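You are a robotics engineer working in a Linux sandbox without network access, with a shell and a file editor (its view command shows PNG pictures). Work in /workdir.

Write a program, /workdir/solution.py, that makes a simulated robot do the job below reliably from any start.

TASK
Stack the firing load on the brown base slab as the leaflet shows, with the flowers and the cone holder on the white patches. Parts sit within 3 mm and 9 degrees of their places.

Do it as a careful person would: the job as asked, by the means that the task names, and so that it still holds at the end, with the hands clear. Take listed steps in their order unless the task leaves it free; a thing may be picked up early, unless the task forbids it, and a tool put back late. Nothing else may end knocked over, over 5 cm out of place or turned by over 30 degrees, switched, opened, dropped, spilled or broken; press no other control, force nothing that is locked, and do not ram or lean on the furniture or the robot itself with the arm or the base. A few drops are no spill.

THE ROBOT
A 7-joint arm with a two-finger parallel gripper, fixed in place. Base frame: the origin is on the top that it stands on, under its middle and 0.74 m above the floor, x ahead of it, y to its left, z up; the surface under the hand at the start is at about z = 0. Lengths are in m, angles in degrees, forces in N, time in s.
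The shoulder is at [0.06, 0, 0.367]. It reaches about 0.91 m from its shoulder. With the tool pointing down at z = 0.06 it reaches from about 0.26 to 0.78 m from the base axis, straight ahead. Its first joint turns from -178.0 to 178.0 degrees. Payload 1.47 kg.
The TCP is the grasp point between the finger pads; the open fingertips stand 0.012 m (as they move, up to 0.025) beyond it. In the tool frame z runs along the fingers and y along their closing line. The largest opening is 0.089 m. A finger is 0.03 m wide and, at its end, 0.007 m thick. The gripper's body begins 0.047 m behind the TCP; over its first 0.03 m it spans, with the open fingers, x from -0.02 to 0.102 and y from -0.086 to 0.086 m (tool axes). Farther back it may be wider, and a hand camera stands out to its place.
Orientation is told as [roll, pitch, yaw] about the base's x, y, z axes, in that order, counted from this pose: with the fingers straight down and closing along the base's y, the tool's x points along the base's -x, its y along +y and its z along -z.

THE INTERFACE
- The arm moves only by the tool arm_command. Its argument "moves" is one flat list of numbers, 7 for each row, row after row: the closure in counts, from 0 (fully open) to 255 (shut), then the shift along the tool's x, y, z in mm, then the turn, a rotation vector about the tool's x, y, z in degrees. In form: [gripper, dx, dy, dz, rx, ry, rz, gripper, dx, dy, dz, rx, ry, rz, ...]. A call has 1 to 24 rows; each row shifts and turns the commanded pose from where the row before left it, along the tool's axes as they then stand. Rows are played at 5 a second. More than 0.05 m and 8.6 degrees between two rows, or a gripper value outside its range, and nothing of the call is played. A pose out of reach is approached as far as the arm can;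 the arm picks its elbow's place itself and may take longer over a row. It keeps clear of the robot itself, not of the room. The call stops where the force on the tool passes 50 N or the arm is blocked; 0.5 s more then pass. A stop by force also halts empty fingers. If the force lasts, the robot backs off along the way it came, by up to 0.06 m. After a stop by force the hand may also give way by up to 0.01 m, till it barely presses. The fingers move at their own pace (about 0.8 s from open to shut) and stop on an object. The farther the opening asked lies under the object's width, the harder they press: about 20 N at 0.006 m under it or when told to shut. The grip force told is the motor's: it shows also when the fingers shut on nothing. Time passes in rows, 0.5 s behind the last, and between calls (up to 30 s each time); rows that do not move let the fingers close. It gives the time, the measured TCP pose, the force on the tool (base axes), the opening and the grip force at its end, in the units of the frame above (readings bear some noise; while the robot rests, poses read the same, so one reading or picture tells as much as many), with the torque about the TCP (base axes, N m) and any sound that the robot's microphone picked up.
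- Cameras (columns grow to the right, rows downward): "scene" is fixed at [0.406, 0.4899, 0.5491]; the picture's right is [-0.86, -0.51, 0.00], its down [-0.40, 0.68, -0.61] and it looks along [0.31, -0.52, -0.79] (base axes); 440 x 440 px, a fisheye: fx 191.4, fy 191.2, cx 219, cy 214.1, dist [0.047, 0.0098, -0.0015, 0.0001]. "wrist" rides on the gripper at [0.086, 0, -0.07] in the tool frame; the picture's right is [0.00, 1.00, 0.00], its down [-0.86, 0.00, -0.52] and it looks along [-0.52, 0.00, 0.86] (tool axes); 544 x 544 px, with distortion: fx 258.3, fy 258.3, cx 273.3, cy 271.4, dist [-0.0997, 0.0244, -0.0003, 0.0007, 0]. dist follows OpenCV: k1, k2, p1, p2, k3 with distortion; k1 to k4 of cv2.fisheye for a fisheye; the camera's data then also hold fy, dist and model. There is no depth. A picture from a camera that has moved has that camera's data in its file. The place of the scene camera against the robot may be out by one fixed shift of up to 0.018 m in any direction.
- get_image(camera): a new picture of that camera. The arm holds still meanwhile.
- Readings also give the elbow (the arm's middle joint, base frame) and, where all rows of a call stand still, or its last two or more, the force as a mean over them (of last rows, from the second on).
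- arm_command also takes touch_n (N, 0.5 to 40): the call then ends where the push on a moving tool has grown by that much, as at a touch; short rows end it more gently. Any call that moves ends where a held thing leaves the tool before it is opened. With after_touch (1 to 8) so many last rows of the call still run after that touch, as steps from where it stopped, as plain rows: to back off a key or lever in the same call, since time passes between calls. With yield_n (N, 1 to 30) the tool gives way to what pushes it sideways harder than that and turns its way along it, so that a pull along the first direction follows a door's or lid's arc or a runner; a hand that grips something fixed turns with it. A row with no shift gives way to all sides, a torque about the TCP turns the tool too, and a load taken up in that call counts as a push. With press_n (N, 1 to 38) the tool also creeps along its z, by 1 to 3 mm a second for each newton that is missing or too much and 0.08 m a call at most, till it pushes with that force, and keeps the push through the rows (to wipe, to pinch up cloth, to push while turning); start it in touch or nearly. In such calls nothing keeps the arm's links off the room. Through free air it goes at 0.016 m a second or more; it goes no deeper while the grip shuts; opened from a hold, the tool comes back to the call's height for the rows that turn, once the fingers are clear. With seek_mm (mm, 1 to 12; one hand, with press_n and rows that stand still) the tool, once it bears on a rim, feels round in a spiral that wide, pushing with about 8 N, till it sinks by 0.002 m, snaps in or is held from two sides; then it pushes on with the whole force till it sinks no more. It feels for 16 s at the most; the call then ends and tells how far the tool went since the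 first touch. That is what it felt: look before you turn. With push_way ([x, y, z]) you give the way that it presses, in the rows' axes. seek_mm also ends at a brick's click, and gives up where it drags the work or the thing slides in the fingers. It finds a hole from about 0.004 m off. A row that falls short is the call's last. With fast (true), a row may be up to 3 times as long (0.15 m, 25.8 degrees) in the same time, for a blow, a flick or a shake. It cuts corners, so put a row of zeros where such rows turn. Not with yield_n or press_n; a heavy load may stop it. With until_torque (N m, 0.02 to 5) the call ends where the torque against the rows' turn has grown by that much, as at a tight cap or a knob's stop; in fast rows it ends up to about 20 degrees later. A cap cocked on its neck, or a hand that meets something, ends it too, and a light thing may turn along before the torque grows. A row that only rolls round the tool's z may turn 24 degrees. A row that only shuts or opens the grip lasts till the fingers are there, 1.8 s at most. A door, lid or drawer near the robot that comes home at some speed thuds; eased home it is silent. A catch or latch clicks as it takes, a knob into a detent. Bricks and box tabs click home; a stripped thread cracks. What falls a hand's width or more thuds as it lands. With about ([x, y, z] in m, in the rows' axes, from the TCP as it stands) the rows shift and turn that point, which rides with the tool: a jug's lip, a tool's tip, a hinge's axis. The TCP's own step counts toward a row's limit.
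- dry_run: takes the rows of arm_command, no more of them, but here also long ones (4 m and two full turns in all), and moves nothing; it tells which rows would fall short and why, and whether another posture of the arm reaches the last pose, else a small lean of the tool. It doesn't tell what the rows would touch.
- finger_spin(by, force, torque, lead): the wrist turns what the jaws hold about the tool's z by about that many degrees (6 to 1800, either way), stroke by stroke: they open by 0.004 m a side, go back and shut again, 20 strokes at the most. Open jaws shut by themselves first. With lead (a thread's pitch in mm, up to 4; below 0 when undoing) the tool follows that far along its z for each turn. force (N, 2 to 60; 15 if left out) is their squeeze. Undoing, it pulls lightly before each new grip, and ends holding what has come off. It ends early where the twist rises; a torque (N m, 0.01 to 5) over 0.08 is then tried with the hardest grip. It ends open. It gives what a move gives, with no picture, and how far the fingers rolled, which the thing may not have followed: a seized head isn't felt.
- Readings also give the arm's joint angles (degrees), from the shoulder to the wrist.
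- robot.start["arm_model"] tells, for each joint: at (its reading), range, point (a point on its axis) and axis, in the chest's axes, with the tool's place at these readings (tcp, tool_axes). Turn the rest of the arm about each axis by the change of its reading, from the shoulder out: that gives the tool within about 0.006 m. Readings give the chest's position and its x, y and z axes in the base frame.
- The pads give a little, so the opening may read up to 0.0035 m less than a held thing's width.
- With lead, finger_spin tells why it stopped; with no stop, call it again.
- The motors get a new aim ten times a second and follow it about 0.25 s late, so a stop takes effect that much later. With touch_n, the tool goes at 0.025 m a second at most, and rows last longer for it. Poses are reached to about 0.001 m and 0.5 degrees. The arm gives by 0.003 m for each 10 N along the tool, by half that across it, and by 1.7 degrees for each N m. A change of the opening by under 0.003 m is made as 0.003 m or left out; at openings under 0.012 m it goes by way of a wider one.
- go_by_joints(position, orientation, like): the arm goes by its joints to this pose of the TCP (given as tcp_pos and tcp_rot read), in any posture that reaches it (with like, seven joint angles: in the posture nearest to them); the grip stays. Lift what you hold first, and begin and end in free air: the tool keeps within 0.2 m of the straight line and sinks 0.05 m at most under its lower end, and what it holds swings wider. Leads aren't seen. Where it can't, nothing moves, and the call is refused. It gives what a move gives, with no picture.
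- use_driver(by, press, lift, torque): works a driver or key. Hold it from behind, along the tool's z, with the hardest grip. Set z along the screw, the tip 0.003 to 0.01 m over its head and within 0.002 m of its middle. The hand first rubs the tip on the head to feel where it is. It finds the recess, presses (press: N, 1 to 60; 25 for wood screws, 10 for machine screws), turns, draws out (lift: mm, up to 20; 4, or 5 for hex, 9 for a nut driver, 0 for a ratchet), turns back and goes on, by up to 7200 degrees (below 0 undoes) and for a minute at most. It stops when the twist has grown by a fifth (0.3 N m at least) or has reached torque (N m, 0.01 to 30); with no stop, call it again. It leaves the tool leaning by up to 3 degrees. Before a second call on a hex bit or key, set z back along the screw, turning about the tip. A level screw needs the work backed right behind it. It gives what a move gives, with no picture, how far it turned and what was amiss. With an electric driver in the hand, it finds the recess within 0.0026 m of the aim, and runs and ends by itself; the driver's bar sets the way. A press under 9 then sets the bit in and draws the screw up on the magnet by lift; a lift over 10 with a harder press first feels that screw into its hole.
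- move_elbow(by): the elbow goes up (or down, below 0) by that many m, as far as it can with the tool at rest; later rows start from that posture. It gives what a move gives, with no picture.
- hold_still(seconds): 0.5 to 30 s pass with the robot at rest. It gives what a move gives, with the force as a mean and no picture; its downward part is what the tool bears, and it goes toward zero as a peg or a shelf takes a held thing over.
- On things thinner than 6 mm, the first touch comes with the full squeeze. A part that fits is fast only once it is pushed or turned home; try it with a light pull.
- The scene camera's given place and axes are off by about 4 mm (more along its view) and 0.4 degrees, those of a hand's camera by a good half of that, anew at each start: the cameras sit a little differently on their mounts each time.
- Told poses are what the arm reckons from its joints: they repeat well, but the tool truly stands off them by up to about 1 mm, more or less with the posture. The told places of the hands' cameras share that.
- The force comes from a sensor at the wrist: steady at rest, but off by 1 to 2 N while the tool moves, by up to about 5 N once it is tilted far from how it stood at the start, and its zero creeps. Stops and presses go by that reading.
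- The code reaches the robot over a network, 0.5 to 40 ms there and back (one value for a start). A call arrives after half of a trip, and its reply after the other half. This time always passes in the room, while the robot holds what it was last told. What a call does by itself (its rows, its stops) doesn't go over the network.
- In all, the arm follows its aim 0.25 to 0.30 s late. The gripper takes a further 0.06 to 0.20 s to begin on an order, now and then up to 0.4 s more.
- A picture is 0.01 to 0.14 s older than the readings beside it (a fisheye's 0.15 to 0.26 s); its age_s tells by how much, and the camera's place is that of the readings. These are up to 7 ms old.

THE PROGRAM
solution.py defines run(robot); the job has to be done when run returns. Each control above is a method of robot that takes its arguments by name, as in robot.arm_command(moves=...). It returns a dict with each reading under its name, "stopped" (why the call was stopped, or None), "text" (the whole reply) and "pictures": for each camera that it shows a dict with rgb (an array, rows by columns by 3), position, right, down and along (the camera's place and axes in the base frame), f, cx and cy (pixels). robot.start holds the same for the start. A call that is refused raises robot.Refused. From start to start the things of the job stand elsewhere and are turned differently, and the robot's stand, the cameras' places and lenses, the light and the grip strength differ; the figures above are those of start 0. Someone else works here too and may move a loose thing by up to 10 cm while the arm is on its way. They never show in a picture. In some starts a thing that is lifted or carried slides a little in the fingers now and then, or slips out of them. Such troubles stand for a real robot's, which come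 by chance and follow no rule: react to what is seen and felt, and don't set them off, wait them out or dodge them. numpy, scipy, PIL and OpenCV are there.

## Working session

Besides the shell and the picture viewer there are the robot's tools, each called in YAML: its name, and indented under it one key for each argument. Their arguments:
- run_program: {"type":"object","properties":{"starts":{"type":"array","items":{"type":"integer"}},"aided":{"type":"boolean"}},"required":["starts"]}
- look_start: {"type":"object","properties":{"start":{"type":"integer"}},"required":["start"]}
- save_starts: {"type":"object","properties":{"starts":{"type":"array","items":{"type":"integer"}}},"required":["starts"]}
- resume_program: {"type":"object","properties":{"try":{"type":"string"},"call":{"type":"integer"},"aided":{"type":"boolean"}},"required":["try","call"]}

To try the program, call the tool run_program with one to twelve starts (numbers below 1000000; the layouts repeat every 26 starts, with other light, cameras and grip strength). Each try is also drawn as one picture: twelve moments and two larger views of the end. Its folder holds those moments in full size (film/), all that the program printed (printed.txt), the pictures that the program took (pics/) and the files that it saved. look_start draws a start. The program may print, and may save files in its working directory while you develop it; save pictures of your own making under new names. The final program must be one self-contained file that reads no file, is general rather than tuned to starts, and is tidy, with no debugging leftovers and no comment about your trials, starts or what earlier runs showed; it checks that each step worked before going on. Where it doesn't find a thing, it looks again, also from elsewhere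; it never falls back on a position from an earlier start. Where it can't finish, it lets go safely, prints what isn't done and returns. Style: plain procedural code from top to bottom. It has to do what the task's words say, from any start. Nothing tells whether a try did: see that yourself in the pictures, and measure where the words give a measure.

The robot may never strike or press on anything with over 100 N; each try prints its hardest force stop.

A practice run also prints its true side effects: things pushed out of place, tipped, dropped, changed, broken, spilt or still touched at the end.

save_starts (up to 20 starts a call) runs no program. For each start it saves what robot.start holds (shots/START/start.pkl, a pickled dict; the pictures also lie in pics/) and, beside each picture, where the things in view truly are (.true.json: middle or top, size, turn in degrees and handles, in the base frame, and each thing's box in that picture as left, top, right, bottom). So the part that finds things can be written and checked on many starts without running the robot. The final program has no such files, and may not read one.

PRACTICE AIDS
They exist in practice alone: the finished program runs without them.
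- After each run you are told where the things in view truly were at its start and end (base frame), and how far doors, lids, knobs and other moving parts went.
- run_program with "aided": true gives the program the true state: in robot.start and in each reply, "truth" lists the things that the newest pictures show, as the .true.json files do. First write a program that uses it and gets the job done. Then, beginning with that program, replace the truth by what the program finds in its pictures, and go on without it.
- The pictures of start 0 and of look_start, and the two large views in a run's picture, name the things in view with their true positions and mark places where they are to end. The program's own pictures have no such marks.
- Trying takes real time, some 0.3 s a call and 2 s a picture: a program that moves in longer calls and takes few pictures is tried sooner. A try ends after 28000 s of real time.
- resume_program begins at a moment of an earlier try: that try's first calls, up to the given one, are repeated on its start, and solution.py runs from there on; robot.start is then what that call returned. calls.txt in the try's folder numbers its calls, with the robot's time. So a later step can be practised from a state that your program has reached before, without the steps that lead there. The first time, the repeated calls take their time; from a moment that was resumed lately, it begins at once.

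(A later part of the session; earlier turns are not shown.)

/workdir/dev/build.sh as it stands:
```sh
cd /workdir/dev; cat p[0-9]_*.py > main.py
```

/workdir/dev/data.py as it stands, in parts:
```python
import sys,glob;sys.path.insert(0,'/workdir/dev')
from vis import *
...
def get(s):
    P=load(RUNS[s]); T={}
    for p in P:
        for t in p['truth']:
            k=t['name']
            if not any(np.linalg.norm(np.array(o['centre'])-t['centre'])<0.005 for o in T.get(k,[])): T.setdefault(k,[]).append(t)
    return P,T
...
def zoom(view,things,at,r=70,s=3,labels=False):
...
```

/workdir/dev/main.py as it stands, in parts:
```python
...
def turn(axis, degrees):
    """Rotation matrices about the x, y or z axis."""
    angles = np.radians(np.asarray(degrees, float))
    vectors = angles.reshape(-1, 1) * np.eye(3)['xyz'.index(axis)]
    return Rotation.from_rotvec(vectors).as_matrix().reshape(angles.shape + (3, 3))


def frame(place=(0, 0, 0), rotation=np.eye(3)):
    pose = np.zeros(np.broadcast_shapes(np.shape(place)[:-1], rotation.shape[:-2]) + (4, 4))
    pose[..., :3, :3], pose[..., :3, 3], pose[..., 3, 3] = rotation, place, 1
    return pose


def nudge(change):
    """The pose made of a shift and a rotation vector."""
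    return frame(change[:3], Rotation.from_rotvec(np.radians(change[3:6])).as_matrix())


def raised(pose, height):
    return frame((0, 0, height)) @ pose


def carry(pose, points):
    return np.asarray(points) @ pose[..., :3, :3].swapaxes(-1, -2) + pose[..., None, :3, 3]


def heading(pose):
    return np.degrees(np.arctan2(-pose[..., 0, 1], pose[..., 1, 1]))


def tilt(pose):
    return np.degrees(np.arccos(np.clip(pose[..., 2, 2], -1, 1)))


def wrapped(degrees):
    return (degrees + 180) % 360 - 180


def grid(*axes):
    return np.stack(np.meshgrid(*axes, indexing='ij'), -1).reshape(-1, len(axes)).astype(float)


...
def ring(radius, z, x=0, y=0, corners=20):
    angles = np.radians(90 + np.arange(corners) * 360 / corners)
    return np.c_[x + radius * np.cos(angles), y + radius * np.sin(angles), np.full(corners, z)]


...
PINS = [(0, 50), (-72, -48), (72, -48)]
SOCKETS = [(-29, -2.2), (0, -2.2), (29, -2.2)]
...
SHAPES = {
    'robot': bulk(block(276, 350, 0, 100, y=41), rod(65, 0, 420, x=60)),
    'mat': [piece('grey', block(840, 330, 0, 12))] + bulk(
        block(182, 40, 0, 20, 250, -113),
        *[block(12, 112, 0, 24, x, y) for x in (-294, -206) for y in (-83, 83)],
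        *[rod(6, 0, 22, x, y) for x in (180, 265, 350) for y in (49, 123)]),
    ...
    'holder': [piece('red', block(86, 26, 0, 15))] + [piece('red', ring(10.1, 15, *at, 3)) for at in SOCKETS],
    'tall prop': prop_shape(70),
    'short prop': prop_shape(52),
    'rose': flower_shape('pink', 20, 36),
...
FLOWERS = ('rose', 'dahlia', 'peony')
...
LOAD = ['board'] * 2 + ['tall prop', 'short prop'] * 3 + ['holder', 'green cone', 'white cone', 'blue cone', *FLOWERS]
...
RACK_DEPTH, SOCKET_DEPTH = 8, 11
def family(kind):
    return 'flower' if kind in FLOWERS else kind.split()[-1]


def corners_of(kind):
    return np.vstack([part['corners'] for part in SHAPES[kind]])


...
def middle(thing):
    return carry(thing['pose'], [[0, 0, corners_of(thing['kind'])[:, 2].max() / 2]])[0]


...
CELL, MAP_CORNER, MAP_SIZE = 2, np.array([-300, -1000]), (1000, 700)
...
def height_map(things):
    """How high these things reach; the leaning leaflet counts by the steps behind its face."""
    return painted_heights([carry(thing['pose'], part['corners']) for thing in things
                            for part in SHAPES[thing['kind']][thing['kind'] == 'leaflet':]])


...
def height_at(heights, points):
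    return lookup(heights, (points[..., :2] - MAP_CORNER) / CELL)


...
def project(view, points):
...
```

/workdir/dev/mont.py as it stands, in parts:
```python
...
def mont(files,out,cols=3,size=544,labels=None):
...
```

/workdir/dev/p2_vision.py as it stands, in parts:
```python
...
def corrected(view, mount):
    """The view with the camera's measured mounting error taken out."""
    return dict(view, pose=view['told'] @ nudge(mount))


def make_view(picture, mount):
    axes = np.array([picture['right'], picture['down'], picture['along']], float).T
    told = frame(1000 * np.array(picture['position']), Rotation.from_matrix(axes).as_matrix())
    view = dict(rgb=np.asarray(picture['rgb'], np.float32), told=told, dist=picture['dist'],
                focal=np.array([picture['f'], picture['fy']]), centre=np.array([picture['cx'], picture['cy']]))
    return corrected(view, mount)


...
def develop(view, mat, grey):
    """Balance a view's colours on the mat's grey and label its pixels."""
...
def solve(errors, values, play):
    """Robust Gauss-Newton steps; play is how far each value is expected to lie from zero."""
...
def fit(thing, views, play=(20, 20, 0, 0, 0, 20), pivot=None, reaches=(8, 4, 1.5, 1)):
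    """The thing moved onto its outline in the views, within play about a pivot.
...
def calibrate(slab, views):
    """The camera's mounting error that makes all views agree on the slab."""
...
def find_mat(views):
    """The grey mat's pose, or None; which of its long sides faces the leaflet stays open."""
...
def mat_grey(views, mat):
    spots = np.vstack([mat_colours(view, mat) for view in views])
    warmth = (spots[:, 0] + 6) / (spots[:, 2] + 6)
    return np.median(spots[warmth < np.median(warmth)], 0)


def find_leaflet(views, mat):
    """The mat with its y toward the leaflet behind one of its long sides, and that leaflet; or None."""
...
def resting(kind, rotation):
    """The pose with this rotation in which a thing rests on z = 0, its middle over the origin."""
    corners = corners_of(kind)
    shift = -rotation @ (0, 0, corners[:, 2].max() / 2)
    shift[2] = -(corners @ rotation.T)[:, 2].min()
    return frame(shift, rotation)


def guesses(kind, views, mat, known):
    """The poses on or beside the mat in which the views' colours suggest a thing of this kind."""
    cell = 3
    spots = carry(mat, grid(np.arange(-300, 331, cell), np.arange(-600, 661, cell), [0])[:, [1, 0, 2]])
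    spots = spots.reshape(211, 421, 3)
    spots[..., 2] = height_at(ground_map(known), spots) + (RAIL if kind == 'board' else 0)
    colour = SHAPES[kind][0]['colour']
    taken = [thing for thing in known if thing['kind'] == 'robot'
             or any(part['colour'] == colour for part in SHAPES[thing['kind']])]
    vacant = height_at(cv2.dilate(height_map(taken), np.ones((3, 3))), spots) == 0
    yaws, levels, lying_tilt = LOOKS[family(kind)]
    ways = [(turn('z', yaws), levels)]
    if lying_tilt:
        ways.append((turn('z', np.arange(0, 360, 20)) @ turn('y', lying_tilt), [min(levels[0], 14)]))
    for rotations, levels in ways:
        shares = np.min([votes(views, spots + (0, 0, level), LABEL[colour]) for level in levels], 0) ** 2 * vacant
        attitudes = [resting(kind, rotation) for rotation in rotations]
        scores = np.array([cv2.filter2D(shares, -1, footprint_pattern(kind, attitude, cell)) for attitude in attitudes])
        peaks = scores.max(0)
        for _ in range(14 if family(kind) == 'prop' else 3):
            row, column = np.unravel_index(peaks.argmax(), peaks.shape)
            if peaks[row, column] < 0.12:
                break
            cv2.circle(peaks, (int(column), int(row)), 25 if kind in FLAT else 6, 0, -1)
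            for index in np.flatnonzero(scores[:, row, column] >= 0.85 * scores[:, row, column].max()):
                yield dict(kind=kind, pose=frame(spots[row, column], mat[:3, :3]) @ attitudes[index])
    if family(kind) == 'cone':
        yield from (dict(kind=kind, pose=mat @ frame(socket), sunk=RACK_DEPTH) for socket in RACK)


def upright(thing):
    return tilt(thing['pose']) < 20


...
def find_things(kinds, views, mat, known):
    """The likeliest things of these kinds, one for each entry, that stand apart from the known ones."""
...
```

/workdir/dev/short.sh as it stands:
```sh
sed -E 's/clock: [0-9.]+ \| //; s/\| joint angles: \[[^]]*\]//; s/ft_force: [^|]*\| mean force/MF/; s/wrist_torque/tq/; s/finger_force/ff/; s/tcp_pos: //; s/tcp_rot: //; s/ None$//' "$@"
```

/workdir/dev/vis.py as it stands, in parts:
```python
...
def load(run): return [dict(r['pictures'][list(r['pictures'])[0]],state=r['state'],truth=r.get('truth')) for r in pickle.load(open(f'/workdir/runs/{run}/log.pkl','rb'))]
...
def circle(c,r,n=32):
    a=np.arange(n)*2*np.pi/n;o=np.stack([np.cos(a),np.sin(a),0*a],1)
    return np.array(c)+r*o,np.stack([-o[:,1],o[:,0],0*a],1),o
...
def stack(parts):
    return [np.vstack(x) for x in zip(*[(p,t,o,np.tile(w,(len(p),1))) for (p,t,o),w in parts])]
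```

```bash
cd /workdir; python - <<'E'
p='dev/p1_geometry.py'; s=open(p).read()
s=s.replace('''    angles = np.radians(np.asarray(degrees, float))
    vectors = angles.reshape(-1, 1) * np.eye(3)['xyz'.index(axis)]
    return Rotation.from_rotvec(vectors).as_matrix().reshape(angles.shape + (3, 3))
''','''    i, j = {'x': (1, 2), 'y': (2, 0), 'z': (0, 1)}[axis]
    angles = np.radians(degrees)
    rotation = np.zeros(angles.shape + (3, 3)) + np.eye(3)
    rotation[..., i, i] = rotation[..., j, j] = np.cos(angles)
    rotation[..., j, i], rotation[..., i, j] = np.sin(angles), -np.sin(angles)
    return rotation
''')
s=s.replace('''def heading(pose):
    return np.degrees(np.arctan2(-pose[..., 0, 1], pose[..., 1, 1]))
''','''def bearing(way):
    return np.degrees(np.arctan2(way[..., 1], way[..., 0]))


def heading(pose):
    return bearing(pose[..., :3, 1]) - 90
''')
open(p,'w').write(s)
p='dev/p2_vision.py'; s=open(p).read()
s=s.replace("turn('z', np.arange(0, 360, 20)) @ turn('y', lying_tilt), [min","turn('z', range(0, 360, 20)) @ turn('x', lying_tilt), [min")
open(p,'w').write(s)
E
cat > dev/p3_arm.py <<'E'


# ------------------------------------------------------------------ the arm and the hand

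DOWN = np.diag([-1.0, 1, -1])
LINKS = np.array([(60, 0, 367), (0, 0, 0), (0, 0, 293), (52.5, 0, 0), (-77.5, 0, 342.5), (0, 0, 0), (-76, 0, 97)])
JOINT_LOW, JOINT_HIGH = np.array([(-170, -110, -170, 25, -170, -90, -360), (170, 112, 170, 175, 170, 172, 360)])
CAMERA = np.array([86, 0, -70])
OPEN = 89


def attitude(yaw, pitch):
    """The tool's rotation; a pitch above 0 lifts the camera's side of the hand."""
    return turn('z', yaw) @ turn('y', -np.asarray(pitch)) @ DOWN


def chain(joints):
    """The tool's poses for rows of joint angles, and each joint's place and axis."""
    place, rotation, places, axes = np.zeros((len(joints), 3)), np.eye(3)[None], [], []
    for link, axis, angles in zip(LINKS, 'zyzyzyz', joints.T):
        place = place + rotation @ link
        rotation = rotation @ turn(axis, angles)
        places.append(place)
        axes.append(rotation[..., 'xyz'.index(axis)])
    return frame(place + 150 * rotation[..., 2], rotation * (-1, -1, 1)), np.stack(places, 1), np.stack(axes, 1)


def postures(poses, like=None):
    """Joint angles for tool poses, with the elbow up or like the given ones, and whether they reach them."""
    joints = np.tile([0.0, 35, 0, 80, 0, 63, 0] if like is None else like, (len(poses), 1))
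    if like is None:
        joints[:, 0] = bearing(poses[:, :3, 3] - LINKS[0])
        joints[:, 6] = wrapped(joints[:, 0] - heading(poses) + 180)
    swivel = joints[:, 2].copy()
    for settling in np.arange(45) >= 33:
        tools, places, axes = chain(joints)
        twist = Rotation.from_matrix(poses[:, :3, :3] @ tools[:, :3, :3].swapaxes(1, 2)).as_rotvec()
        error = np.c_[poses[:, :3, 3] - tools[:, :3, 3], 300 * twist]
        slopes = np.radians(np.concatenate([np.cross(axes, tools[:, None, :3, 3] - places), 300 * axes], 2))
        drift = np.outer(0 if settling else 0.3 * (swivel - joints[:, 2]), np.eye(7)[2])[..., None]
        step = drift + slopes @ np.linalg.solve(slopes.swapaxes(1, 2) @ slopes + (0.03 if settling else 0.3) * np.eye(6),
                                                error[..., None] - slopes.swapaxes(1, 2) @ drift)
        step = step[..., 0] / np.maximum(abs(step).max(1) / 17, 1)
        joints = np.clip(joints + step, JOINT_LOW, JOINT_HIGH)
    joints[:, 6] = wrapped(joints[:, 6])
    return joints, np.linalg.norm(error, axis=1) < 0.5


def fingertip(opening):
    """How far the fingers stand out beyond the TCP."""
    return np.sqrt(55 ** 2 - (opening / 2 - 9) ** 2) - 30


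def shell(low, high, spacing=13):
    points = grid(*[np.linspace(a, b, int((b - a) / spacing) + 2) for a, b in zip(low, high)])
    return points[((points == low) | (points == high)).any(1)]


HAND_BODY = np.vstack([shell((-20, -40, -77), (20, 40, -47)), shell((-38, -52, -150), (38, 52, -77), 20),
                       shell((60, -24, -110), (118, 24, -57)), shell((20, -20, -130), (90, 20, -85), 20),
                       shell((-66, -22, -125), (-25, 22, -77))])
ARM_GIRTH = 62 * np.r_[ring(1, 0, corners=8), ring(0.7, -0.7, corners=8), [(0, 0, -1)]]


def finger_points(opening, closed):
    """Points on the fingers, which sweep from an opening in to a closed width."""
    x, back, depth, side = grid([-15, -5, 5, 15], [0, 6, 13, 22, 32, 44, 56, 68], [0, 0.5, 1], [-1, 1]).T
    y = closed / 2 + depth * ((opening - closed) / 2 + 7 + back / 2)
    return np.c_[x, side * y, fingertip(closed) - back]


def arm_points(joints, riding):
    """Points on the forearm and the hand, lowered by a margin, and the points that ride with the tool."""
    tools, places, _ = chain(joints)
    forearm = places[:, 3:4] + np.linspace(0.3, 1, 5)[:, None] * (places[:, 5:6] - places[:, 3:4])
    spine = np.concatenate([forearm, places[:, 6:], carry(tools, [(0, 0, -190)])], 1)
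    arm = (spine[:, :, None] + ARM_GIRTH).reshape(len(joints), -1, 3)
    return np.concatenate([arm - (0, 0, 8), carry(tools, HAND_BODY) - (0, 0, 6), carry(tools, riding)], 1)


def widened(heights, margin):
    return cv2.dilate(heights, cv2.getStructuringElement(cv2.MORPH_ELLIPSE, (2 * margin // CELL + 1,) * 2))


def is_clear(heights, points):
    return (points[..., 2] > height_at(heights, points)).all(-1)


def awkwardness(poses, obstacles, fingers):
    """How near tool poses bring the arm to its limits and to obstacles; infinite where they won't do."""
    joints, reached = postures(poses.reshape(-1, 4, 4))
    cost = np.where(reached & (abs(joints[:, 6]) < 168), 0, np.inf)
    cost += np.maximum(abs(joints[:, 6]) - 140, 0) / 2 + np.maximum(abs(joints[:, 3] - 97) - 52, 0) * 2
    heights, points = height_map(obstacles), arm_points(joints, fingers)
    for margin, price in ((0, np.inf), (2, 60), (4, 30), (6, 15), (10, 8), (14, 4), (20, 2)):
        cost[~is_clear(widened(heights, margin), points)] += price
    return cost.reshape(poses.shape[:-2])


# ------------------------------------------------------------------ moving

def require(condition, trouble):
    if not condition:
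        raise RuntimeError(trouble)


def note(job, reading):
    """Take in the robot's reply, and notice when the hand has lost what it held."""
    rotation = Rotation.from_euler('xyz', reading['tcp_rot'], degrees=True).as_matrix() @ DOWN
    job.update(tool=frame(1000 * np.array(reading['tcp_pos']), rotation), width=1000 * reading['width'],
               joints=np.array(reading['joint angles'], float), stopped=reading.get('stopped'))
    held = job['held']
    if held and (job['width'] < held['width'] / 3 or 'left' in (job['stopped'] or '')):
        job['held'] = None
        raise RuntimeError(f"the {held['kind']} slipped out of the fingers")


def set_opening(job, opening):
    job['grip'] = round(255 * (1 - opening / OPEN))
    note(job, job['robot'].arm_command(moves=[job['grip'], 0, 0, 0, 0, 0, 0]))


def glide(job, goal, step=45, share=1, **options):
    """Move the tool straight toward a pose; tells whether something stopped it."""
    start = job['tool']
    shift = share * (goal[:3, 3] - start[:3, 3]) @ start[:3, :3]
    twist = share * Rotation.from_matrix(start[:3, :3].T @ goal[:3, :3]).as_rotvec(degrees=True)
    count = int(max(np.linalg.norm(shift) / step, np.linalg.norm(twist) / 8)) + 1
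    rows = np.array([[job['grip'], *shift @ nudge(np.r_[0, 0, 0, twist * row / count])[:3, :3] / count, *twist / count]
                     for row in range(count)])
    for first in range(0, count, 24):
        note(job, job['robot'].arm_command(moves=rows[first:first + 24].ravel().tolist(), **options))
        if job['stopped']:
            return True
    return False


def distance(pose, other):
    return np.linalg.norm(pose[:3, 3] - other[:3, 3])


def reach_for(job, goal, **options):
    stopped = glide(job, goal, **options)
    require(not stopped and distance(job['tool'], goal) < 6, 'the hand did not get where it was sent')


def settle(job, goal):
    """Take out the last error of a move."""
    for _ in range(4):
        if distance(job['tool'], goal) > 0.4:
            glide(job, goal, share=0.7)


def travel(job, goal):
    """Go up as far as needed, across by the joints, and down to a pose."""
    riding = finger_points(job['width'], job['width'])
    if job['held']:
        corners = corners_of(job['held']['kind'])
        riding = np.r_[riding, carry(np.linalg.inv(job['held']['grasp']), shell(corners.min(0), corners.max(0), 25))]
    heights = np.maximum(widened(height_map(job['things']), 24), 90) + 24
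    lifts = np.maximum(np.arange(100, 520, 20)[:, None] - (job['tool'][2, 3], goal[2, 3]), 0)
    starts, ends = frame(lifts[:, :1] * (0, 0, 1)) @ job['tool'], frame(lifts[:, 1:] * (0, 0, 1)) @ goal
    for start, end, first, start_reached, last, end_reached in zip(starts, ends, *postures(starts, job['joints']),
                                                                   *postures(ends)):
        if start_reached and end_reached and is_clear(heights, arm_points(np.linspace(first, last, 50), riding)).all():
            break
    else:
        raise RuntimeError('there is no clear way for the arm')
    if distance(start, job['tool']) > 1:
        reach_for(job, start)
    orientation = Rotation.from_matrix(end[:3, :3] @ DOWN).as_euler('xyz', degrees=True)
    note(job, job['robot'].go_by_joints(position=(end[:3, 3] / 1000).tolist(), orientation=orientation.tolist(),
                                        like=last.tolist()))
    require(not job['stopped'], 'the arm was stopped on its way')
    if distance(end, goal) > 1:
        reach_for(job, goal)
E
cat > dev/p4_look.py <<'E'


# ------------------------------------------------------------------ looking

def snap(job):
    view = make_view(job['robot'].get_image(camera='wrist')['pictures']['wrist'], job['mount'])
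    return develop(view, job['mat'], job['grey']) if job['grey'] is not None else view


def look_at(job, point, stand_off, yaw, pitch):
    """A picture of a point, with the hand as near to this yaw and pitch as it can safely be."""
    turns = grid(np.arange(-180, 180, 15), np.arange(-50, 45, 9))
    rotations = attitude(yaw + turns[:, 0], turns[:, 1])
    poses = frame(point - rotations @ (CAMERA + stand_off * turn('y', -14)[:, 2]), rotations)
    cost = abs(turns[:, 0]) / 3 + abs(turns[:, 1] - pitch)
    cost += 3 * awkwardness(poses, job['things'], finger_points(OPEN, OPEN) + (0, 0, 20))
    for index in np.argsort(cost)[:4]:
        require(np.isfinite(cost[index]), 'there is no place to look from')
        try:
            travel(job, poses[index])
            return snap(job)
        except job['robot'].Refused:
            continue
    raise RuntimeError('there is no way to a place to look from')


def find_workplace(job):
    """Sweep the table from high up till the mat and the leaflet are found."""
    job['things'], job['grey'], views = [dict(kind='robot', pose=np.eye(4))], None, []
    reach_for(job, raised(job['tool'], 440 - job['tool'][2, 3]))
    for sweep in ((50, 0, -50), (-80, -25, 25, 80)):
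        for azimuth in sweep:
            travel(job, frame(turn('z', azimuth) @ (500, 0, 460) + (60, 0, 0), attitude(azimuth + 180, -18)))
            views.append(snap(job))
        mat = find_mat(views)
        if mat is not None:
            grey = mat_grey(views, mat)
            fixtures = find_leaflet([develop(view, mat, grey) for view in views], mat)
            if fixtures:
                fixtures[0] = fit(fixtures[0], views, reaches=(15, 8, 4, 2))
                job.update(things=job['things'] + fixtures, mat=fixtures[0]['pose'], grey=grey)
                return views
    raise RuntimeError('the mat and the leaflet are not to be seen')


def measure_mount(job, slab):
    """Turn the camera round over the slab to learn how it sits on the hand."""
    views, (x, y, _) = [], slab['pose'][:3, 3]
    for turned in (-135, -45, 45, 135):
        travel(job, frame((x, y, 140), attitude(bearing(slab['pose'][:3, 3] - LINKS[0]) + 180 + turned, 0)))
        views.append(snap(job))
    mount = calibrate(slab, views)
    seen = fit(slab, [corrected(view, mount) for view in views])
    require(seen['support'] > 0.5, 'the slab is not where it was seen')
    job['mount'], slab['pose'] = mount, seen['pose']


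def rests_on(thing, base):
    return 'base' in thing and (thing['base'] is base or rests_on(thing['base'], base))


def apart_from(job, thing):
    return [other for other in job['things'] if other is not thing and not rests_on(other, thing)]


def update(job, thing, pose):
    """Give a thing a new pose, and let what stands on it follow."""
    change = pose @ np.linalg.inv(thing['pose'])
    for other in job['things']:
        if other is thing or rests_on(other, thing):
            other['pose'] = change @ other['pose']


def is_loose(thing):
    return thing['kind'] in LOAD and 'base' not in thing


def survey(job):
    """Find the slab and all that is not yet on it; look from more places while something is missing."""
    tours = ([(-250, 0), (-50, -70), (80, 80), (220, -90), (420, -30), (310, 150)],
             [(480, 120), (250, 240), (480, -140), (150, -120), (-100, 120), (-400, -60)])
    known = [thing for thing in job['things'] if not is_loose(thing)]
    wanted = ['slab'] + LOAD
    for thing in known:
        if thing['kind'] in wanted:
            wanted.remove(thing['kind'])
    views = []
    for side, tour in zip((90, 0), tours):
        views += [look_at(job, carry(job['mat'], [(*spot, 12)])[0], 370, heading(job['mat']) + side, -14)
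                  for spot in tour]
        found = find_things(wanted, views, job['mat'], known)
        job['things'] = known + found
        if len(found) == len(wanted):
            break


def study(job, thing):
    """Look at a thing closely from three sides to see how it rests."""
    facing = bearing(thing['pose'][:3, 3] - LINKS[0]) + 180
    views = [look_at(job, middle(thing), 190, facing + turned, 22) for turned in (-110, 0, 110)]
    found = find_things([thing['kind']], views, job['mat'], apart_from(job, thing))
    require(found, f"the {thing['kind']} is not where it was seen")
    lean = 0 if upright(found[0]) else 8
    thing.update(fit(found[0], views, play=(4, 4, lean / 4, lean, lean, 5), reaches=(4, 2, 1)), studied=True)
E
cat > dev/p5_job.py <<'E'


# ------------------------------------------------------------------ planning a transfer

# Per kind or family, standing upright: the opening for the approach, the least width in the grip,
# the height of the lowest finger corner, the heights between which the pads hold, the steps between
# the grip's possible turns, the steps between the turns that are alike, and how deep it goes into its seat.
GRIPS = {
    'flower': dict(opening=66, width=38, low=2.5, band=(17, 27), turns=15, symmetry=15, seat=0),
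    'holder': dict(opening=42, width=26, low=2.5, band=(2, 14), turns=180, symmetry=360, seat=0),
    'cone': dict(opening=28, width=14, low=14.5, band=(14, 26), turns=60, symmetry=120, seat=SOCKET_DEPTH),
    'tall prop': dict(opening=40, width=25, low=43, band=(43, 70), turns=15, symmetry=15, seat=9),
    'short prop': dict(opening=40, width=25, low=25, band=(25, 52), turns=15, symmetry=15, seat=9),
    'board': dict(opening=36, width=24, low=-3, band=(0, 9), turns=180, symmetry=360, seat=18),
}
BOARD_BAR = -2.75


def grip_of(thing):
    return GRIPS.get(thing['kind']) or GRIPS[family(thing['kind'])]


def fingers_for(thing):
    return finger_points(grip_of(thing)['opening'], grip_of(thing)['width'])


def grasp_poses(thing):
    """Tool poses, by yaw and pitch, that put the pads' touching part on a thing's axis."""
    grip, pose = grip_of(thing), thing['pose']
    centre = carry(pose, [(0, BOARD_BAR * (thing['kind'] == 'board'), np.mean(grip['band']))])[0]
    if upright(thing):
        yaws = heading(pose) + np.arange(0, 360, grip['turns'])
        low, band = pose[2, 3] + grip['low'], np.ptp(grip['band']) / 2
    else:
        yaws = bearing(pose[:3, 2]) + np.array([0, 180])
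        low, band = carry(pose, corners_of(thing['kind']))[:, 2].min() + 1.5, 4
    pitches = np.arange(-42, 43 if thing['kind'] == 'board' else 71, 7)
    rotations = attitude(yaws[:, None], pitches)
    pad = carry(frame(rotation=rotations), grid(np.arange(-15, 16), [0], fingertip(grip['width']) - np.arange(37)))
    heights = low - pad[..., 2].min(-1)
    touching = (abs(pad[..., 2] + heights[..., None] - centre[2]) < band)[..., None] + 1e-9
    places = centre - (pad * touching).sum(-2) / touching.sum(-2)
    places[..., 2] = heights
    if family(thing['kind']) == 'cone' and upright(thing):
        across = rotations[..., 1] @ (SHAPES[thing['kind']][0]['corners'] @ pose[:3, :3].T).T
        places += rotations[..., 1] * (across.min(-1) + across.max(-1))[..., None] / 2
    return frame(places, rotations)


def lean_cost(poses):
    return (180 - tilt(poses)) / 3


def grasp_options(job, thing):
    """The tool's poses in a thing's frame in which it can be picked up, and their costs."""
    poses = grasp_poses(thing)
    cost = awkwardness(poses, apart_from(job, thing), fingers_for(thing)) + lean_cost(poses)
    for failed in job['failed']:
        cost += 40 * np.exp(-np.linalg.norm(((poses - failed) * (100, 100, 100, 1))[..., :3, :], axis=(2, 3)) / 30)
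    usable = np.isfinite(cost)
    if grip_of(thing)['symmetry'] == 15 and upright(thing):
        usable &= cost == cost.min(0)
    return np.linalg.inv(thing['pose']) @ poses[usable], cost[usable]


def best_transfer(job, thing, options, targets, prices=0):
    """The cheapest of the grasps and target poses as (cost, grasp, index of the target)."""
    grasps, cost = options
    if not len(grasps):
        return np.inf, None, None
    poses = targets @ grasps[:, None]
    cost = cost[:, None] + prices + lean_cost(poses) + awkwardness(poses, apart_from(job, thing), fingers_for(thing))
    grasp, target = np.unravel_index(cost.argmin(), cost.shape)
    return cost.min(), grasps[grasp], target


def free_spots(job, thing):
    """The roomiest few spots on the mat within easy reach."""
    room = cv2.distanceTransform((height_map(apart_from(job, thing)) == 12).astype(np.uint8), cv2.DIST_L2, 5) * CELL
    spots = carry(job['mat'], grid(np.arange(-400, 401, 10), np.arange(-150, 151, 10), [12]))
    merit = np.minimum(height_at(room, spots), 80) - abs(np.hypot(*(spots - LINKS[0])[:, :2].T) - 480) / 10
    merit[height_at(room, spots) < np.abs(corners_of(thing['kind'])[:, :2]).max() + 15] = -np.inf
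    chosen = []
    while len(chosen) < 5 and np.isfinite(merit.max()):
        chosen.append(spots[merit.argmax()])
        merit[np.linalg.norm(spots - chosen[-1], axis=1) < 60] = -np.inf
    require(chosen, 'there is no free spot on the mat')
    return np.array(chosen)


def plan_set_down(job, thing, options):
    """A grasp and a pose on the mat: upright if it can be, else lying so that it can be stood up next."""
    turns = frame(free_spots(job, thing)[:, None], turn('z', range(0, 360, 30))).reshape(-1, 4, 4)
    cost, grasp, index = best_transfer(job, thing, options, turns)
    if cost < 120 or upright(thing):
        require(np.isfinite(cost), f"the {thing['kind']} cannot be set down")
        return grasp, turns[index]
    lying = turns @ resting(thing['kind'], thing['pose'][:3, :3])
    head_first = np.array([grasp_poses(dict(thing, pose=pose))[0, 12] for pose in lying])
    prices = awkwardness(head_first, apart_from(job, thing), fingers_for(thing))
    cost, grasp, index = best_transfer(job, thing, options, lying, prices)
    require(np.isfinite(cost), f"the {thing['kind']} cannot be picked up")
    return grasp, lying[index]


# ------------------------------------------------------------------ picking and placing

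def refit(thing, views, shift=4):
    """A resting thing as close views show it; round ones keep their yaw."""
    spin = 0 if thing['kind'] in LOAD and grip_of(thing)['symmetry'] == 15 and upright(thing) else shift / 2
    return fit(thing, views, play=(shift, shift, 0, 0, 0, spin), reaches=(1.5 * shift, 3, 1.5, 1))


def pick(job, thing, grasp):
    grip = grip_of(thing)
    job['failed'].append(thing['pose'] @ grasp)
    set_opening(job, grip['opening'])
    travel(job, raised(thing['pose'] @ grasp, 65))
    seen = refit(thing, [snap(job)])
    require(seen['support'] > 0.3, f"the {thing['kind']} is not where it was seen")
    update(job, thing, seen['pose'])
    goal = thing['pose'] @ grasp
    settle(job, raised(goal, 65))
    reach_for(job, goal, step=6, touch_n=5)
    settle(job, goal)
    shortfall = np.linalg.inv(goal) @ job['tool'][:, 3]
    set_opening(job, 0)
    require(grip['width'] - 5 < job['width'] < grip['opening'] - 6, f"the fingers missed the {thing['kind']}")
    job['failed'].pop()
    job['things'] = apart_from(job, thing)
    thing.pop('sunk', None)
    thing.update(grasp=grasp @ frame(shortfall[:3] * (1, 0, 1)), width=job['width'])
    job['held'] = thing
    reach_for(job, raised(job['tool'], 30), step=15)


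def measure_grasp(job, view):
    """Find how the held thing sits in the fingers now, for it may have shifted or slid."""
    thing = job['held']
    thing['pose'] = job['tool'] @ np.linalg.inv(thing['grasp'])
    pivot = frame(carry(job['tool'], [(0, 0, 12)])[0], turn('z', heading(job['tool'])))
    play = (3, 3, 0, 0, 0, 0) if thing['kind'] in FLOWERS else (0.5, 0.3, 5, 0, 2, 0)
    fits = [fit(dict(thing, pose=raised(thing['pose'], -slide)), [view], play, pivot, reaches=(4, 2, 1))
            for slide in (0, 6, 12, 18, 24)]
    seen = max(fits, key=lambda seen: seen['support'] + 0.15 * (seen is fits[0]))
    if seen['support'] > 0.3:
        thing['grasp'] = np.linalg.inv(seen['pose']) @ job['tool']


def lower(job, goal, force):
    """Feel down to a little under a pose; gives how far above it the hand was stopped."""
    glide(job, raised(goal, -6), step=3, touch_n=force)
    return job['tool'][2, 3] - goal[2, 3]


def seat(job, goal, depth):
    """Put the held thing down, depth into its seat; where it lands on the rim, try a little to each side."""
    force = 8 if job['held']['kind'] == 'board' else 4
    sides = np.r_[[(0, 0, 0)], ring(1.5, 0, corners=6), ring(3, 0, corners=8)] @ turn('z', heading(goal) + 90).T
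    for side in sides:
        aim = frame(side) @ goal
        reach_for(job, raised(aim, depth + 5), step=10)
        settle(job, raised(aim, depth + 5))
        gap = lower(job, aim, force)
        if 1.5 < gap < depth - 2.5:
            gap = lower(job, raised(job['tool'], -gap), 2 * force)
        if gap < 2.5 or not depth:
            return
        reach_for(job, raised(job['tool'], depth + 5 - gap), step=10)
    raise RuntimeError(f"the {job['held']['kind']} did not go into its seat")


def release(job):
    thing, job['held'] = job['held'], None
    thing.update(pose=job['tool'] @ np.linalg.inv(thing['grasp']), studied=upright(thing))
    job['things'].append(thing)
    set_opening(job, grip_of(thing)['opening'])
    reach_for(job, raised(job['tool'], 50), step=15)


def set_down(job, target):
    """Put the held thing on the mat."""
    thing = job['held']
    travel(job, raised(target @ thing['grasp'], 35))
    measure_grasp(job, snap(job))
    seat(job, target @ thing['grasp'], 0)
    release(job)
    thing.update(pose=target, studied=False)


def let_go(job):
    """Free the hand: what it holds goes on the mat, or else straight down till it touches."""
    thing = job['held']
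    try:
        if thing:
            set_down(job, plan_set_down(job, dict(thing, pose=np.eye(4)), (thing['grasp'][None], np.zeros(1)))[1])
    except (RuntimeError, job['robot'].Refused):
        if job['held']:
            job['held'] = None
            glide(job, raised(job['tool'], -job['tool'][2, 3]), step=5, touch_n=6)
    if job['grip'] == 255:
        set_opening(job, job['width'] + 14)
    glide(job, raised(job['tool'], max(280 - job['tool'][2, 3], 0)), step=25)


# ------------------------------------------------------------------ the job

# The leaflet's steps: what goes where on which base.
STEPS = ([('rose', 'slab', (55, 28, 18)), ('holder', 'slab', (0, -42.5, 18))]
         + [(f'{colour} cone', 'holder', (*socket, 4)) for colour, socket in zip(('green', 'white', 'blue'), SOCKETS)]
         + [('tall prop', 'slab', (*pin, 18)) for pin in PINS]
         + [('board', 'slab', (0, 0, 88)), ('dahlia', 'board', (-54.3, 18.4, 9)), ('peony', 'board', (54.3, 18.4, 9))]
         + [('short prop', 'board', (*pin, 9)) for pin in PINS]
         + [('board', 'board', (0, 0, 61))])


def base_of(job, step):
    return next(thing for thing in job['things'] if thing['kind'] == step[1] and not is_loose(thing))


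def steps_left(job):
    return [step for step in STEPS if not any(thing.get('step') == step for thing in job['things'])]


def misplacement(thing, base, step):
    """How far a thing's farthest corner is off its place."""
    error = np.linalg.inv(base['pose'] @ frame(step[2])) @ thing['pose']
    twist = abs(wrapped(heading(error))) if grip_of(thing)['symmetry'] == 360 else 0
    return np.linalg.norm(error[:3, 3]) + twist / 3


def put_in_place(job, thing, base, step, spin):
    """Carry the held thing to its place, seat it, and see whether it sits well."""
    depth = grip_of(thing)['seat']
    travel(job, raised(base['pose'] @ frame(step[2]) @ spin @ thing['grasp'], depth + 30))
    view = snap(job)
    measure_grasp(job, view)
    if thing['kind'] != 'board':
        seen = refit(base, [view], 2)
        require(seen['support'] > 0.2, f"the {base['kind']} is not where it was seen")
        update(job, base, seen['pose'])
    seat(job, base['pose'] @ frame(step[2]) @ spin @ thing['grasp'], depth)
    release(job)
    thing.update(pose=base['pose'] @ frame(step[2]) @ spin, sunk=SOCKET_DEPTH * (base['kind'] == 'holder'))
    view = snap(job)
    seen, seen_base = refit(thing, [view]), refit(base, [view], 2)
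    require(seen['support'] > 0.25, f"the {thing['kind']} is not where it was put")
    update(job, base, seen_base['pose'])
    thing.update(pose=seen['pose'], tries=thing.get('tries', 0) + 1)
    if depth or misplacement(thing, base, step) < 0.8 + 0.4 * thing['tries']:
        thing.update(base=base, step=step)


def advance(job, step):
    """Bring a thing of the step's kind to its place, or first to where it can be picked up well."""
    base = base_of(job, step)
    loose = [thing for thing in job['things'] if thing['kind'] == step[0] and is_loose(thing)]
    require(loose, f'no {step[0]} is to be seen')
    angles = np.arange(0, 360, grip_of(loose[0])['symmetry'])
    spins = frame(rotation=turn('z', angles))
    prices = 10 * (angles > 0) * (len(angles) == 3)
    plans = [(*best_transfer(job, thing, grasp_options(job, thing), base['pose'] @ frame(step[2]) @ spins, prices), thing)
             for thing in loose if upright(thing)]
    cost, grasp, index, thing = min(plans, key=lambda plan: plan[0], default=(np.inf, None, None, loose[0]))
    if not thing.get('studied') and (thing['kind'] in FLOWERS or not upright(thing)):
        study(job, thing)
    elif np.isfinite(cost):
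        pick(job, thing, grasp)
        put_in_place(job, thing, base, step, spins[index])
    else:
        grasp, target = plan_set_down(job, thing, grasp_options(job, thing))
        pick(job, thing, grasp)
        set_down(job, target)


def run(robot):
    job = dict(robot=robot, held=None, grip=0, grey=None, mount=np.zeros(6), failed=[], things=[])
    note(job, robot.start)
    for _ in range(12):
        try:
            if job['grey'] is None:
                find_workplace(job)
            survey(job)
            if not job['mount'].any():
                measure_mount(job, base_of(job, STEPS[0]))
            while steps_left(job):
                advance(job, steps_left(job)[0])
            break
        except (RuntimeError, robot.Refused) as trouble:
            print('Setback:', trouble)
            let_go(job)
    let_go(job)
    for kind, base, _ in steps_left(job):
        print(f'Not done: the {kind} is not in its place on the {base}.')
E
sh dev/build.sh; cat > dev/t_plan.py <<'E'
import sys,time;sys.path.insert(0,'/workdir/dev')
from data import *
import main as m
def desc(T):
    q,ok=m.postures(T[None]); p=np.degrees(np.arcsin(T[2,0])); return f"p{p:.0f} q4 {q[0,3]:.0f}"
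for s in map(int,sys.argv[1:]):
    P,T,mat,V=views(s)
    f=m.find_mat(V[:3]); known=m.find_leaflet(V[:3],f)+[dict(kind='robot',pose=np.eye(4))]
    known[0]=m.fit(known[0],V[:9],reaches=(15,8,4,2)); mat=known[0]['pose']
    try: F=pickle.load(open(f'/tmp/F{s}.pkl','rb'))
    except: F=m.find_things(['slab']+m.LOAD,V[3:9],mat,known); pickle.dump(F,open(f'/tmp/F{s}.pkl','wb'))
    job=dict(things=known+F,mat=mat,failed=[],held=None); out=[]; t0=time.time()
    def pick(job,thing,grasp):
        c=m.awkwardness((thing['pose']@grasp)[None],m.apart_from(job,thing),m.fingers_for(thing))[0]
        thing['grasp']=grasp; thing.pop('sunk',0); job['held']=thing; job['d']=(c,desc(thing['pose']@grasp))
    def rep(job,T,tag):
        thing=job['held']; c=m.awkwardness((T@thing['grasp'])[None],m.apart_from(job,thing),m.fingers_for(thing))[0]
        if tag or max(c,job['d'][0])>15 or 'p0' not in job['d'][1].replace('-0','0'): out.append(f"{thing['kind']}{tag}: {job['d'][0]:.0f} {job['d'][1]} > {c:.0f} {desc(T@thing['grasp'])}")
        thing['pose']=T
    def put(job,thing,base,step,spin): rep(job,base['pose']@m.frame(step[2])@spin,''); thing.update(base=base,step=step)
    m.pick=pick; m.put_in_place=put; m.set_down=lambda job,T: rep(job,T,' ASIDE'); m.study=lambda job,t:t.update(studied=True)
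    try:
        for i in range(30):
            if not m.steps_left(job): break
            m.advance(job,m.steps_left(job)[0])
    except RuntimeError as e: out.append(f'FAIL {e}')
    print(s,f'{time.time()-t0:.0f}s',' | '.join(out))
E
python dev/t_plan.py 0 1 2 3 4 5 6 8 & python dev/t_plan.py 9 11 14 17 20 22 25; wait
```

```text
9 13s white cone: 6 p0 q4 105 > 29 p0 q4 98 | blue cone: 59 p0 q4 112 > 29 p0 q4 104 | tall prop: 0 p-14 q4 148 > 0 p-14 q4 90 | tall prop: 3 p-21 q4 151 > 2 p-21 q4 116 | board: 0 p14 q4 59 > 6 p14 q4 117 | short prop: 1 p-7 q4 149 > 0 p-7 q4 102 | board: 59 p42 q4 30 > 6 p42 q4 124
11 15s white cone: 0 p0 q4 95 > 29 p0 q4 85 | blue cone: 0 p0 q4 100 > 29 p0 q4 91 | board: 0 p7 q4 53 > 2 p7 q4 101 | FAIL there is no free spot on the mat
14 10s rose ASIDE: 2 p35 q4 138 > 0 p-35 q4 126 | holder: 29 p21 q4 67 > 0 p21 q4 106 | white cone: 0 p0 q4 102 > 29 p0 q4 93 | blue cone: 2 p0 q4 109 > 29 p0 q4 99 | tall prop: 1 p-7 q4 149 > 0 p-7 q4 102 | tall prop: 2 p-7 q4 150 > 0 p-7 q4 82 | tall prop: 0 p-28 q4 147 > 2 p-28 q4 117 | board: 0 p14 q4 51 > 6 p14 q4 113 | peony: 119 p21 q4 147 > 0 p21 q4 130 | short prop: 0 p-21 q4 148 > 0 p-21 q4 82 | FAIL there is no free spot on the mat
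17 11s white cone: 0 p0 q4 110 > 29 p0 q4 100 | blue cone: 0 p0 q4 118 > 29 p0 q4 106 | tall prop: 3 p-21 q4 151 > 0 p-21 q4 96 | tall prop: 4 p-28 q4 151 > 2 p-28 q4 119 | board: 0 p14 q4 58 > 6 p14 q4 118 | short prop: 0 p-14 q4 148 > 0 p-14 q4 49 | short prop ASIDE: 0 p-28 q4 144 > 0 p62 q4 146 | board: 74 p42 q4 37 > 6 p42 q4 126
20 12s white cone: 6 p0 q4 110 > 29 p0 q4 100 | blue cone: 0 p0 q4 118 > 29 p0 q4 106 | tall prop: 0 p-28 q4 149 > 2 p-28 q4 123 | board: 0 p14 q4 58 > 2 p14 q4 119 | short prop: 0 p-14 q4 147 > 0 p-14 q4 57 | short prop: 4 p-21 q4 151 > 0 p-21 q4 92 | board: 73 p42 q4 38 > 2 p42 q4 126
22 7s white cone: 0 p0 q4 120 > 29 p0 q4 118 | blue cone: 0 p0 q4 124 > 29 p0 q4 123 | tall prop: 2 p-21 q4 150 > 0 p-21 q4 111 | tall prop: 3 p-21 q4 150 > 0 p-21 q4 113 | tall prop: 0 p-35 q4 147 > 2 p-35 q4 133 | peony: 2 p-7 q4 127 > 0 p-7 q4 136 | short prop: 0 p-7 q4 149 > 2 p-7 q4 138 | short prop: 5 p-14 q4 151 > 0 p-14 q4 91 | FAIL the short prop cannot be picked up
25 0s FAIL the holder cannot be set down
0 11s white cone: 0 p0 q4 120 > 29 p0 q4 127 | tall prop: 0 p-7 q4 149 > 0 p-7 q4 135 | tall prop: 3 p-7 q4 151 > 0 p-7 q4 120 | short prop: 2 p-28 q4 149 > 0 p-28 q4 148 | short prop: 1 p-28 q4 150 > 0 p-28 q4 123 | board: 0 p14 q4 56 > 10 p14 q4 107
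1 1s rose: 6 p7 q4 79 > 0 p7 q4 135 | holder: 6 p7 q4 91 > 0 p7 q4 114 | FAIL the green cone cannot be set down
2 10s blue cone: 2 p0 q4 118 > 29 p0 q4 103 | tall prop: 6 p-14 q4 152 > 0 p-14 q4 98 | board: 2 p7 q4 44 > 2 p7 q4 110 | short prop: 2 p-14 q4 150 > 0 p-14 q4 48 | FAIL the short prop cannot be picked up
3 9s tall prop: 2 p-21 q4 148 > 0 p-21 q4 96 | tall prop: 0 p-21 q4 148 > 2 p-21 q4 119 | board: 0 p14 q4 58 > 6 p14 q4 118 | peony ASIDE: 0 p-35 q4 143 > 0 p35 q4 82 | short prop: 0 p-7 q4 149 > 0 p-7 q4 105 | board: 74 p42 q4 38 > 2 p42 q4 126
4 9s white cone: 14 p0 q4 111 > 29 p0 q4 109 | blue cone: 0 p0 q4 115 > 59 p0 q4 114 | tall prop: 0 p-14 q4 147 > 0 p-14 q4 102 | tall prop: 4 p-21 q4 151 > 2 p-21 q4 121 | peony: 119 p14 q4 136 > 0 p14 q4 141 | FAIL the short prop cannot be picked up
5 7s white cone: 0 p0 q4 119 > 29 p0 q4 119 | tall prop: 4 p-7 q4 151 > 0 p-7 q4 129 | tall prop: 14 p-42 q4 149 > 0 p-42 q4 66 | tall prop: 10 p-28 q4 151 > 2 p-28 q4 132 | peony: 32 p21 q4 142 > 0 p21 q4 140 | short prop: 4 p-21 q4 150 > 0 p-21 q4 140 | short prop: 0 p-14 q4 149 > 0 p-14 q4 86 | FAIL the short prop cannot be picked up
6 11s board: 0 p14 q4 58 > 6 p14 q4 103 | dahlia: 0 p-21 q4 147 > 0 p-21 q4 131 | short prop: 0 p-21 q4 147 > 0 p-21 q4 122 | board: 15 p42 q4 38 > 9 p42 q4 73
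8 12s white cone: 6 p0 q4 103 > 29 p0 q4 95 | blue cone: 2 p0 q4 108 > 29 p0 q4 101 | tall prop: 2 p-14 q4 150 > 0 p-14 q4 116 | board: 0 p14 q4 56 > 6 p14 q4 114 | short prop: 2 p-7 q4 150 > 2 p-7 q4 118 | short prop: 2 p7 q4 57 > 0 p7 q4 87 | short prop: 3 p-14 q4 151 > 0 p-14 q4 90 | FAIL there is no free spot on the mat
```

```bash
cd /workdir; cat > dev/t_why.py <<'E'
import sys,time;sys.path.insert(0,'/workdir/dev')
from data import *
import main as m
def why(s,kind,sel=None,keep=None):
    P,T,mat,V=views(s)
    f=m.find_mat(V[:3]); known=m.find_leaflet(V[:3],f)+[dict(kind='robot',pose=np.eye(4))]
    F=pickle.load(open(f'/tmp/F{s}.pkl','rb')); C=[t for t in F if t['kind']==kind]
    t=max(C,key=lambda t:np.hypot(*(t['pose'][:2,3]-(60,0)))+1000*(not m.upright(t)))
    job=dict(things=known+[x for x in F if x is t or keep is None or x['kind'] in keep],mat=mat,failed=[])
    c=m.middle(t); print('==',s,kind,c,'r',np.hypot(*(c[:2]-(60,0))).round(),'az',m.bearing(c-(60,0,0)).round(),'head',m.heading(t['pose']).round(),'axis',t['pose'][:3,2])
    G=m.grasp_poses(t); q,ok=m.postures(G.reshape(-1,4,4)); pts=m.arm_points(q,m.fingers_for(t)); H=m.height_map(m.apart_from(job,t))
    lv=sum(m.is_clear(m.widened(H,k),pts).astype(int) for k in (0,2,4,6,10,14,20)).reshape(G.shape[:2]); ok=ok.reshape(G.shape[:2]); q=q.reshape(G.shape[:2]+(7,))
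    for i in range(len(G)): print(int(m.wrapped(m.heading(G[i,0]))),' '.join((f"{q[i,j,3]:3.0f}" if ok[i,j] else '  -')+('!' if abs(q[i,j,6])>168 else '/')+str(lv[i,j]) for j in range(G.shape[1])))
if __name__=='__main__':
    for s in (8,11,14,9): why(s,'board',keep=())
    why(25,'holder'); why(1,'green cone')
    for s in (2,4,5,22): why(s,'short prop',keep=())
E
python dev/t_why.py
```

```text
== 8 board [730.37 488.71  28.5 ] r 830.0 az 36.0 head -180.0 axis [0. 0. 1.]
179   -/7   -/5   -/0   -/0   -/0   -/0   -/0   -/0   -/0   -/0   -/0   -/0   -/0
0   -/0   -/0   -/0   -/0   -/0   -/0   -/0   -/0   -/0   -/0   -/0   -/5   -/0
== 11 board [680.28 538.01  28.5 ] r 821.0 az 41.0 head -180.0 axis [0. 0. 1.]
179   -/7   -/6   -/0   -/0   -/0   -/0   -/0   -/0   -/0   -/0   -/0   -/0   -/0
0   -/0   -/0   -/0   -/0   -/0   -/0   -/0   -/0   -/0   -/0   -/0   -/6   -/0
== 14 board [ 534.13 -688.94   28.5 ] r 836.0 az -55.0 head 89.0 axis [0. 0. 1.]
88   -/0   -/0   -/0   -/0   -/0   -/0   -/0   -/0   -/0   -/0   -/0   -/0   -/0
-91   -/0   -/0   -/0   -/0   -/0   -/0   -/0   -/0   -/0   -/0   -/0   -/0   -/0
== 9 board [ 535.25 -671.08   28.5 ] r 822.0 az -55.0 head -270.0 axis [0. 0. 1.]
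90  30/7   -/7   -/0   -/0   -/0   -/0   -/0   -/0   -/0   -/0   -/0   -/0   -/0
-89   -/0   -/0   -/0   -/0   -/0   -/0   -/0   -/0   -/0   -/0   -/0   -/7  30/0
== 25 holder [ 611.24 -237.8    19.5 ] r 600.0 az -23.0 head 47.0 axis [0. 0. 1.]
46  56/0  66/0  74/0  80/0  85/0  90/0  93/0  96/0  98/0  98/0  97/0  97/0  95/0  94/0  92/0  89/0  85/0
-133  95/0  97/0  97/0  98/0  98/0  96/0  93/0  90/0  85/0  80/0  74/0  66/0  56/0  42/0   -/0   -/0   -/0
== 1 green cone [820.05 -56.2   41.  ] r 762.0 az -4.0 head 45.0 axis [0. 0. 1.]
45   -/0   -/0   -/0   -/0   -/0   -/0   -/0   -/0   -/0  44/0  53/0  57/0  60/0  61/0  62/0  61/0  59/0
105   -/0   -/0   -/0   -/0   -/0   -/0   -/0   -/0   -/0   -/0   -/0   -/0   -/0   -/0   -/0   -/0   -/4
165  82/0  78/0  72/0  63/0  48/0   -/0   -/0   -/0   -/0   -/0   -/0   -/0   -/0   -/0   -/0   -/7   -/7
-134  60/0  57/0  53/0  44/0   -/0   -/0   -/0   -/0   -/0   -/0   -/0   -/0   -/0   -/0   -/7   -/7   -/7
-74   -/0   -/0   -/0   -/0   -/0   -/0   -/0   -/0   -/0   -/0   -/0   -/0   -/0   -/0   -/0   -/0   -/0
-14   -/0   -/0   -!0   -!0   -!0   -!0   -!0   -!0  48/0  63/0  72/0  78/0  82/0  83!0  81!0  78!0  73!0
== 2 short prop [263.18  -0.73  12.5 ] r 203.0 az -0.0 head -51.0 axis [-0.78 -0.63  0.  ]
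-141 170/0 171/3 170!6 167!6 163!6   -/0   -/4 173/6 166/6 162/6 157/7 152/0 146/0 140/0 133/0 127/0 121/0
38 146!7 152!7 157!7 162!6 166!6 173/6   -/4   -/0 163/0 167/0 170/0 171/0 170/0 168/0 165/0 161/0 156/0
== 4 short prop [255.58 -72.48  12.5 ] r 209.0 az -20.0 head -88.0 axis [-1.   -0.03  0.  ]
-178   -/0 175/0   -/0   -/0   -/0   -/0   -/0 172/1 166/2 161/4 155/4 149/0 142/0 136/0 129/0 122/0 116/0
1 142!5 149!4 155!4 161!4 166!2 172/1   -/0   -/0   -/0   -/0   -/0 175/0   -/0 173/0 170/0 165/0 150/0
== 5 short prop [206.13  91.91  12.5 ] r 173.0 az 32.0 head -46.0 axis [-0.71 -0.7   0.  ]
-135   -/0   -/0   -/0   -/0   -/0   -/1   -/0   -/0 172/7 167/7 161/6 155/0 148/0 142/0 135/0 129/0 122/0
44 148!7 155!7 161!7 167!6 172!2   -/0   -/0   -/1   -/0   -/0   -/0   -/0   -/0 170/0 164/0 157/0 150/0
== 22 short prop [158.32 113.6   12.5 ] r 150.0 az 49.0 head -42.0 axis [-0.67 -0.74  0.  ]
-132   -/0   -/0   -/0   -/0   -/0   -/0   -/5   -/4   -/0 171/0 165/0 159/0 152/0 146/0 139/0 133/0 126/0
47 152!0 159!0 165!0 171!0   -!0   -!0   -!0   -!0   -!0   -!0   -/0   -/0   -/0   -/0   -/0   -/0   -/0
```

```bash
cd /workdir; cat > /tmp/a.py <<'E'
import sys,time;sys.path.insert(0,'/workdir/dev')
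from data import *
import main as m
ims=[]
for s,kind in ((22,'short prop'),(25,'holder'),(14,'peony'),(4,'peony')):
    P,T,mat,V=views(s); F=pickle.load(open(f'/tmp/F{s}.pkl','rb'))
    t=max([t for t in F if t['kind']==kind],key=lambda t:not m.upright(t)); c=m.middle(t)
    vs=sorted([v for v in V[:10] if (abs(m.project(v,c)-[272,230])<[250,210]).all()],key=lambda v:np.linalg.norm(v['pose'][:3,3]-c))[:2]
    for v in vs:
        im=zoom(v,[],c,75,2)
        if s==22:
            cc=m.project(v,c)
            for z in (0,100):
                for p in m.project(v,m.grid([138],np.arange(-132,216,10),[z])): cv2.circle(im,tuple(int(x) for x in (p-cc+75)*2),1,(0,255,0),-1)
        ims.append(im)
mont(ims,'/tmp/o.png',4,300)
E
python /tmp/a.py; ls shots | tr '\n' ' '; ls shots/7 shots/7/pics
```

```text
0 1 10 11 12 14 15 16 17 18 19 2 20 21 22 23 24 25 3 4 5 6 7 8 9 shots/7:
pics
start.pkl

shots/7/pics:
000_scene.json
000_scene.png
000_scene.true.json
000_wrist.json
000_wrist.png
000_wrist.true.json
```

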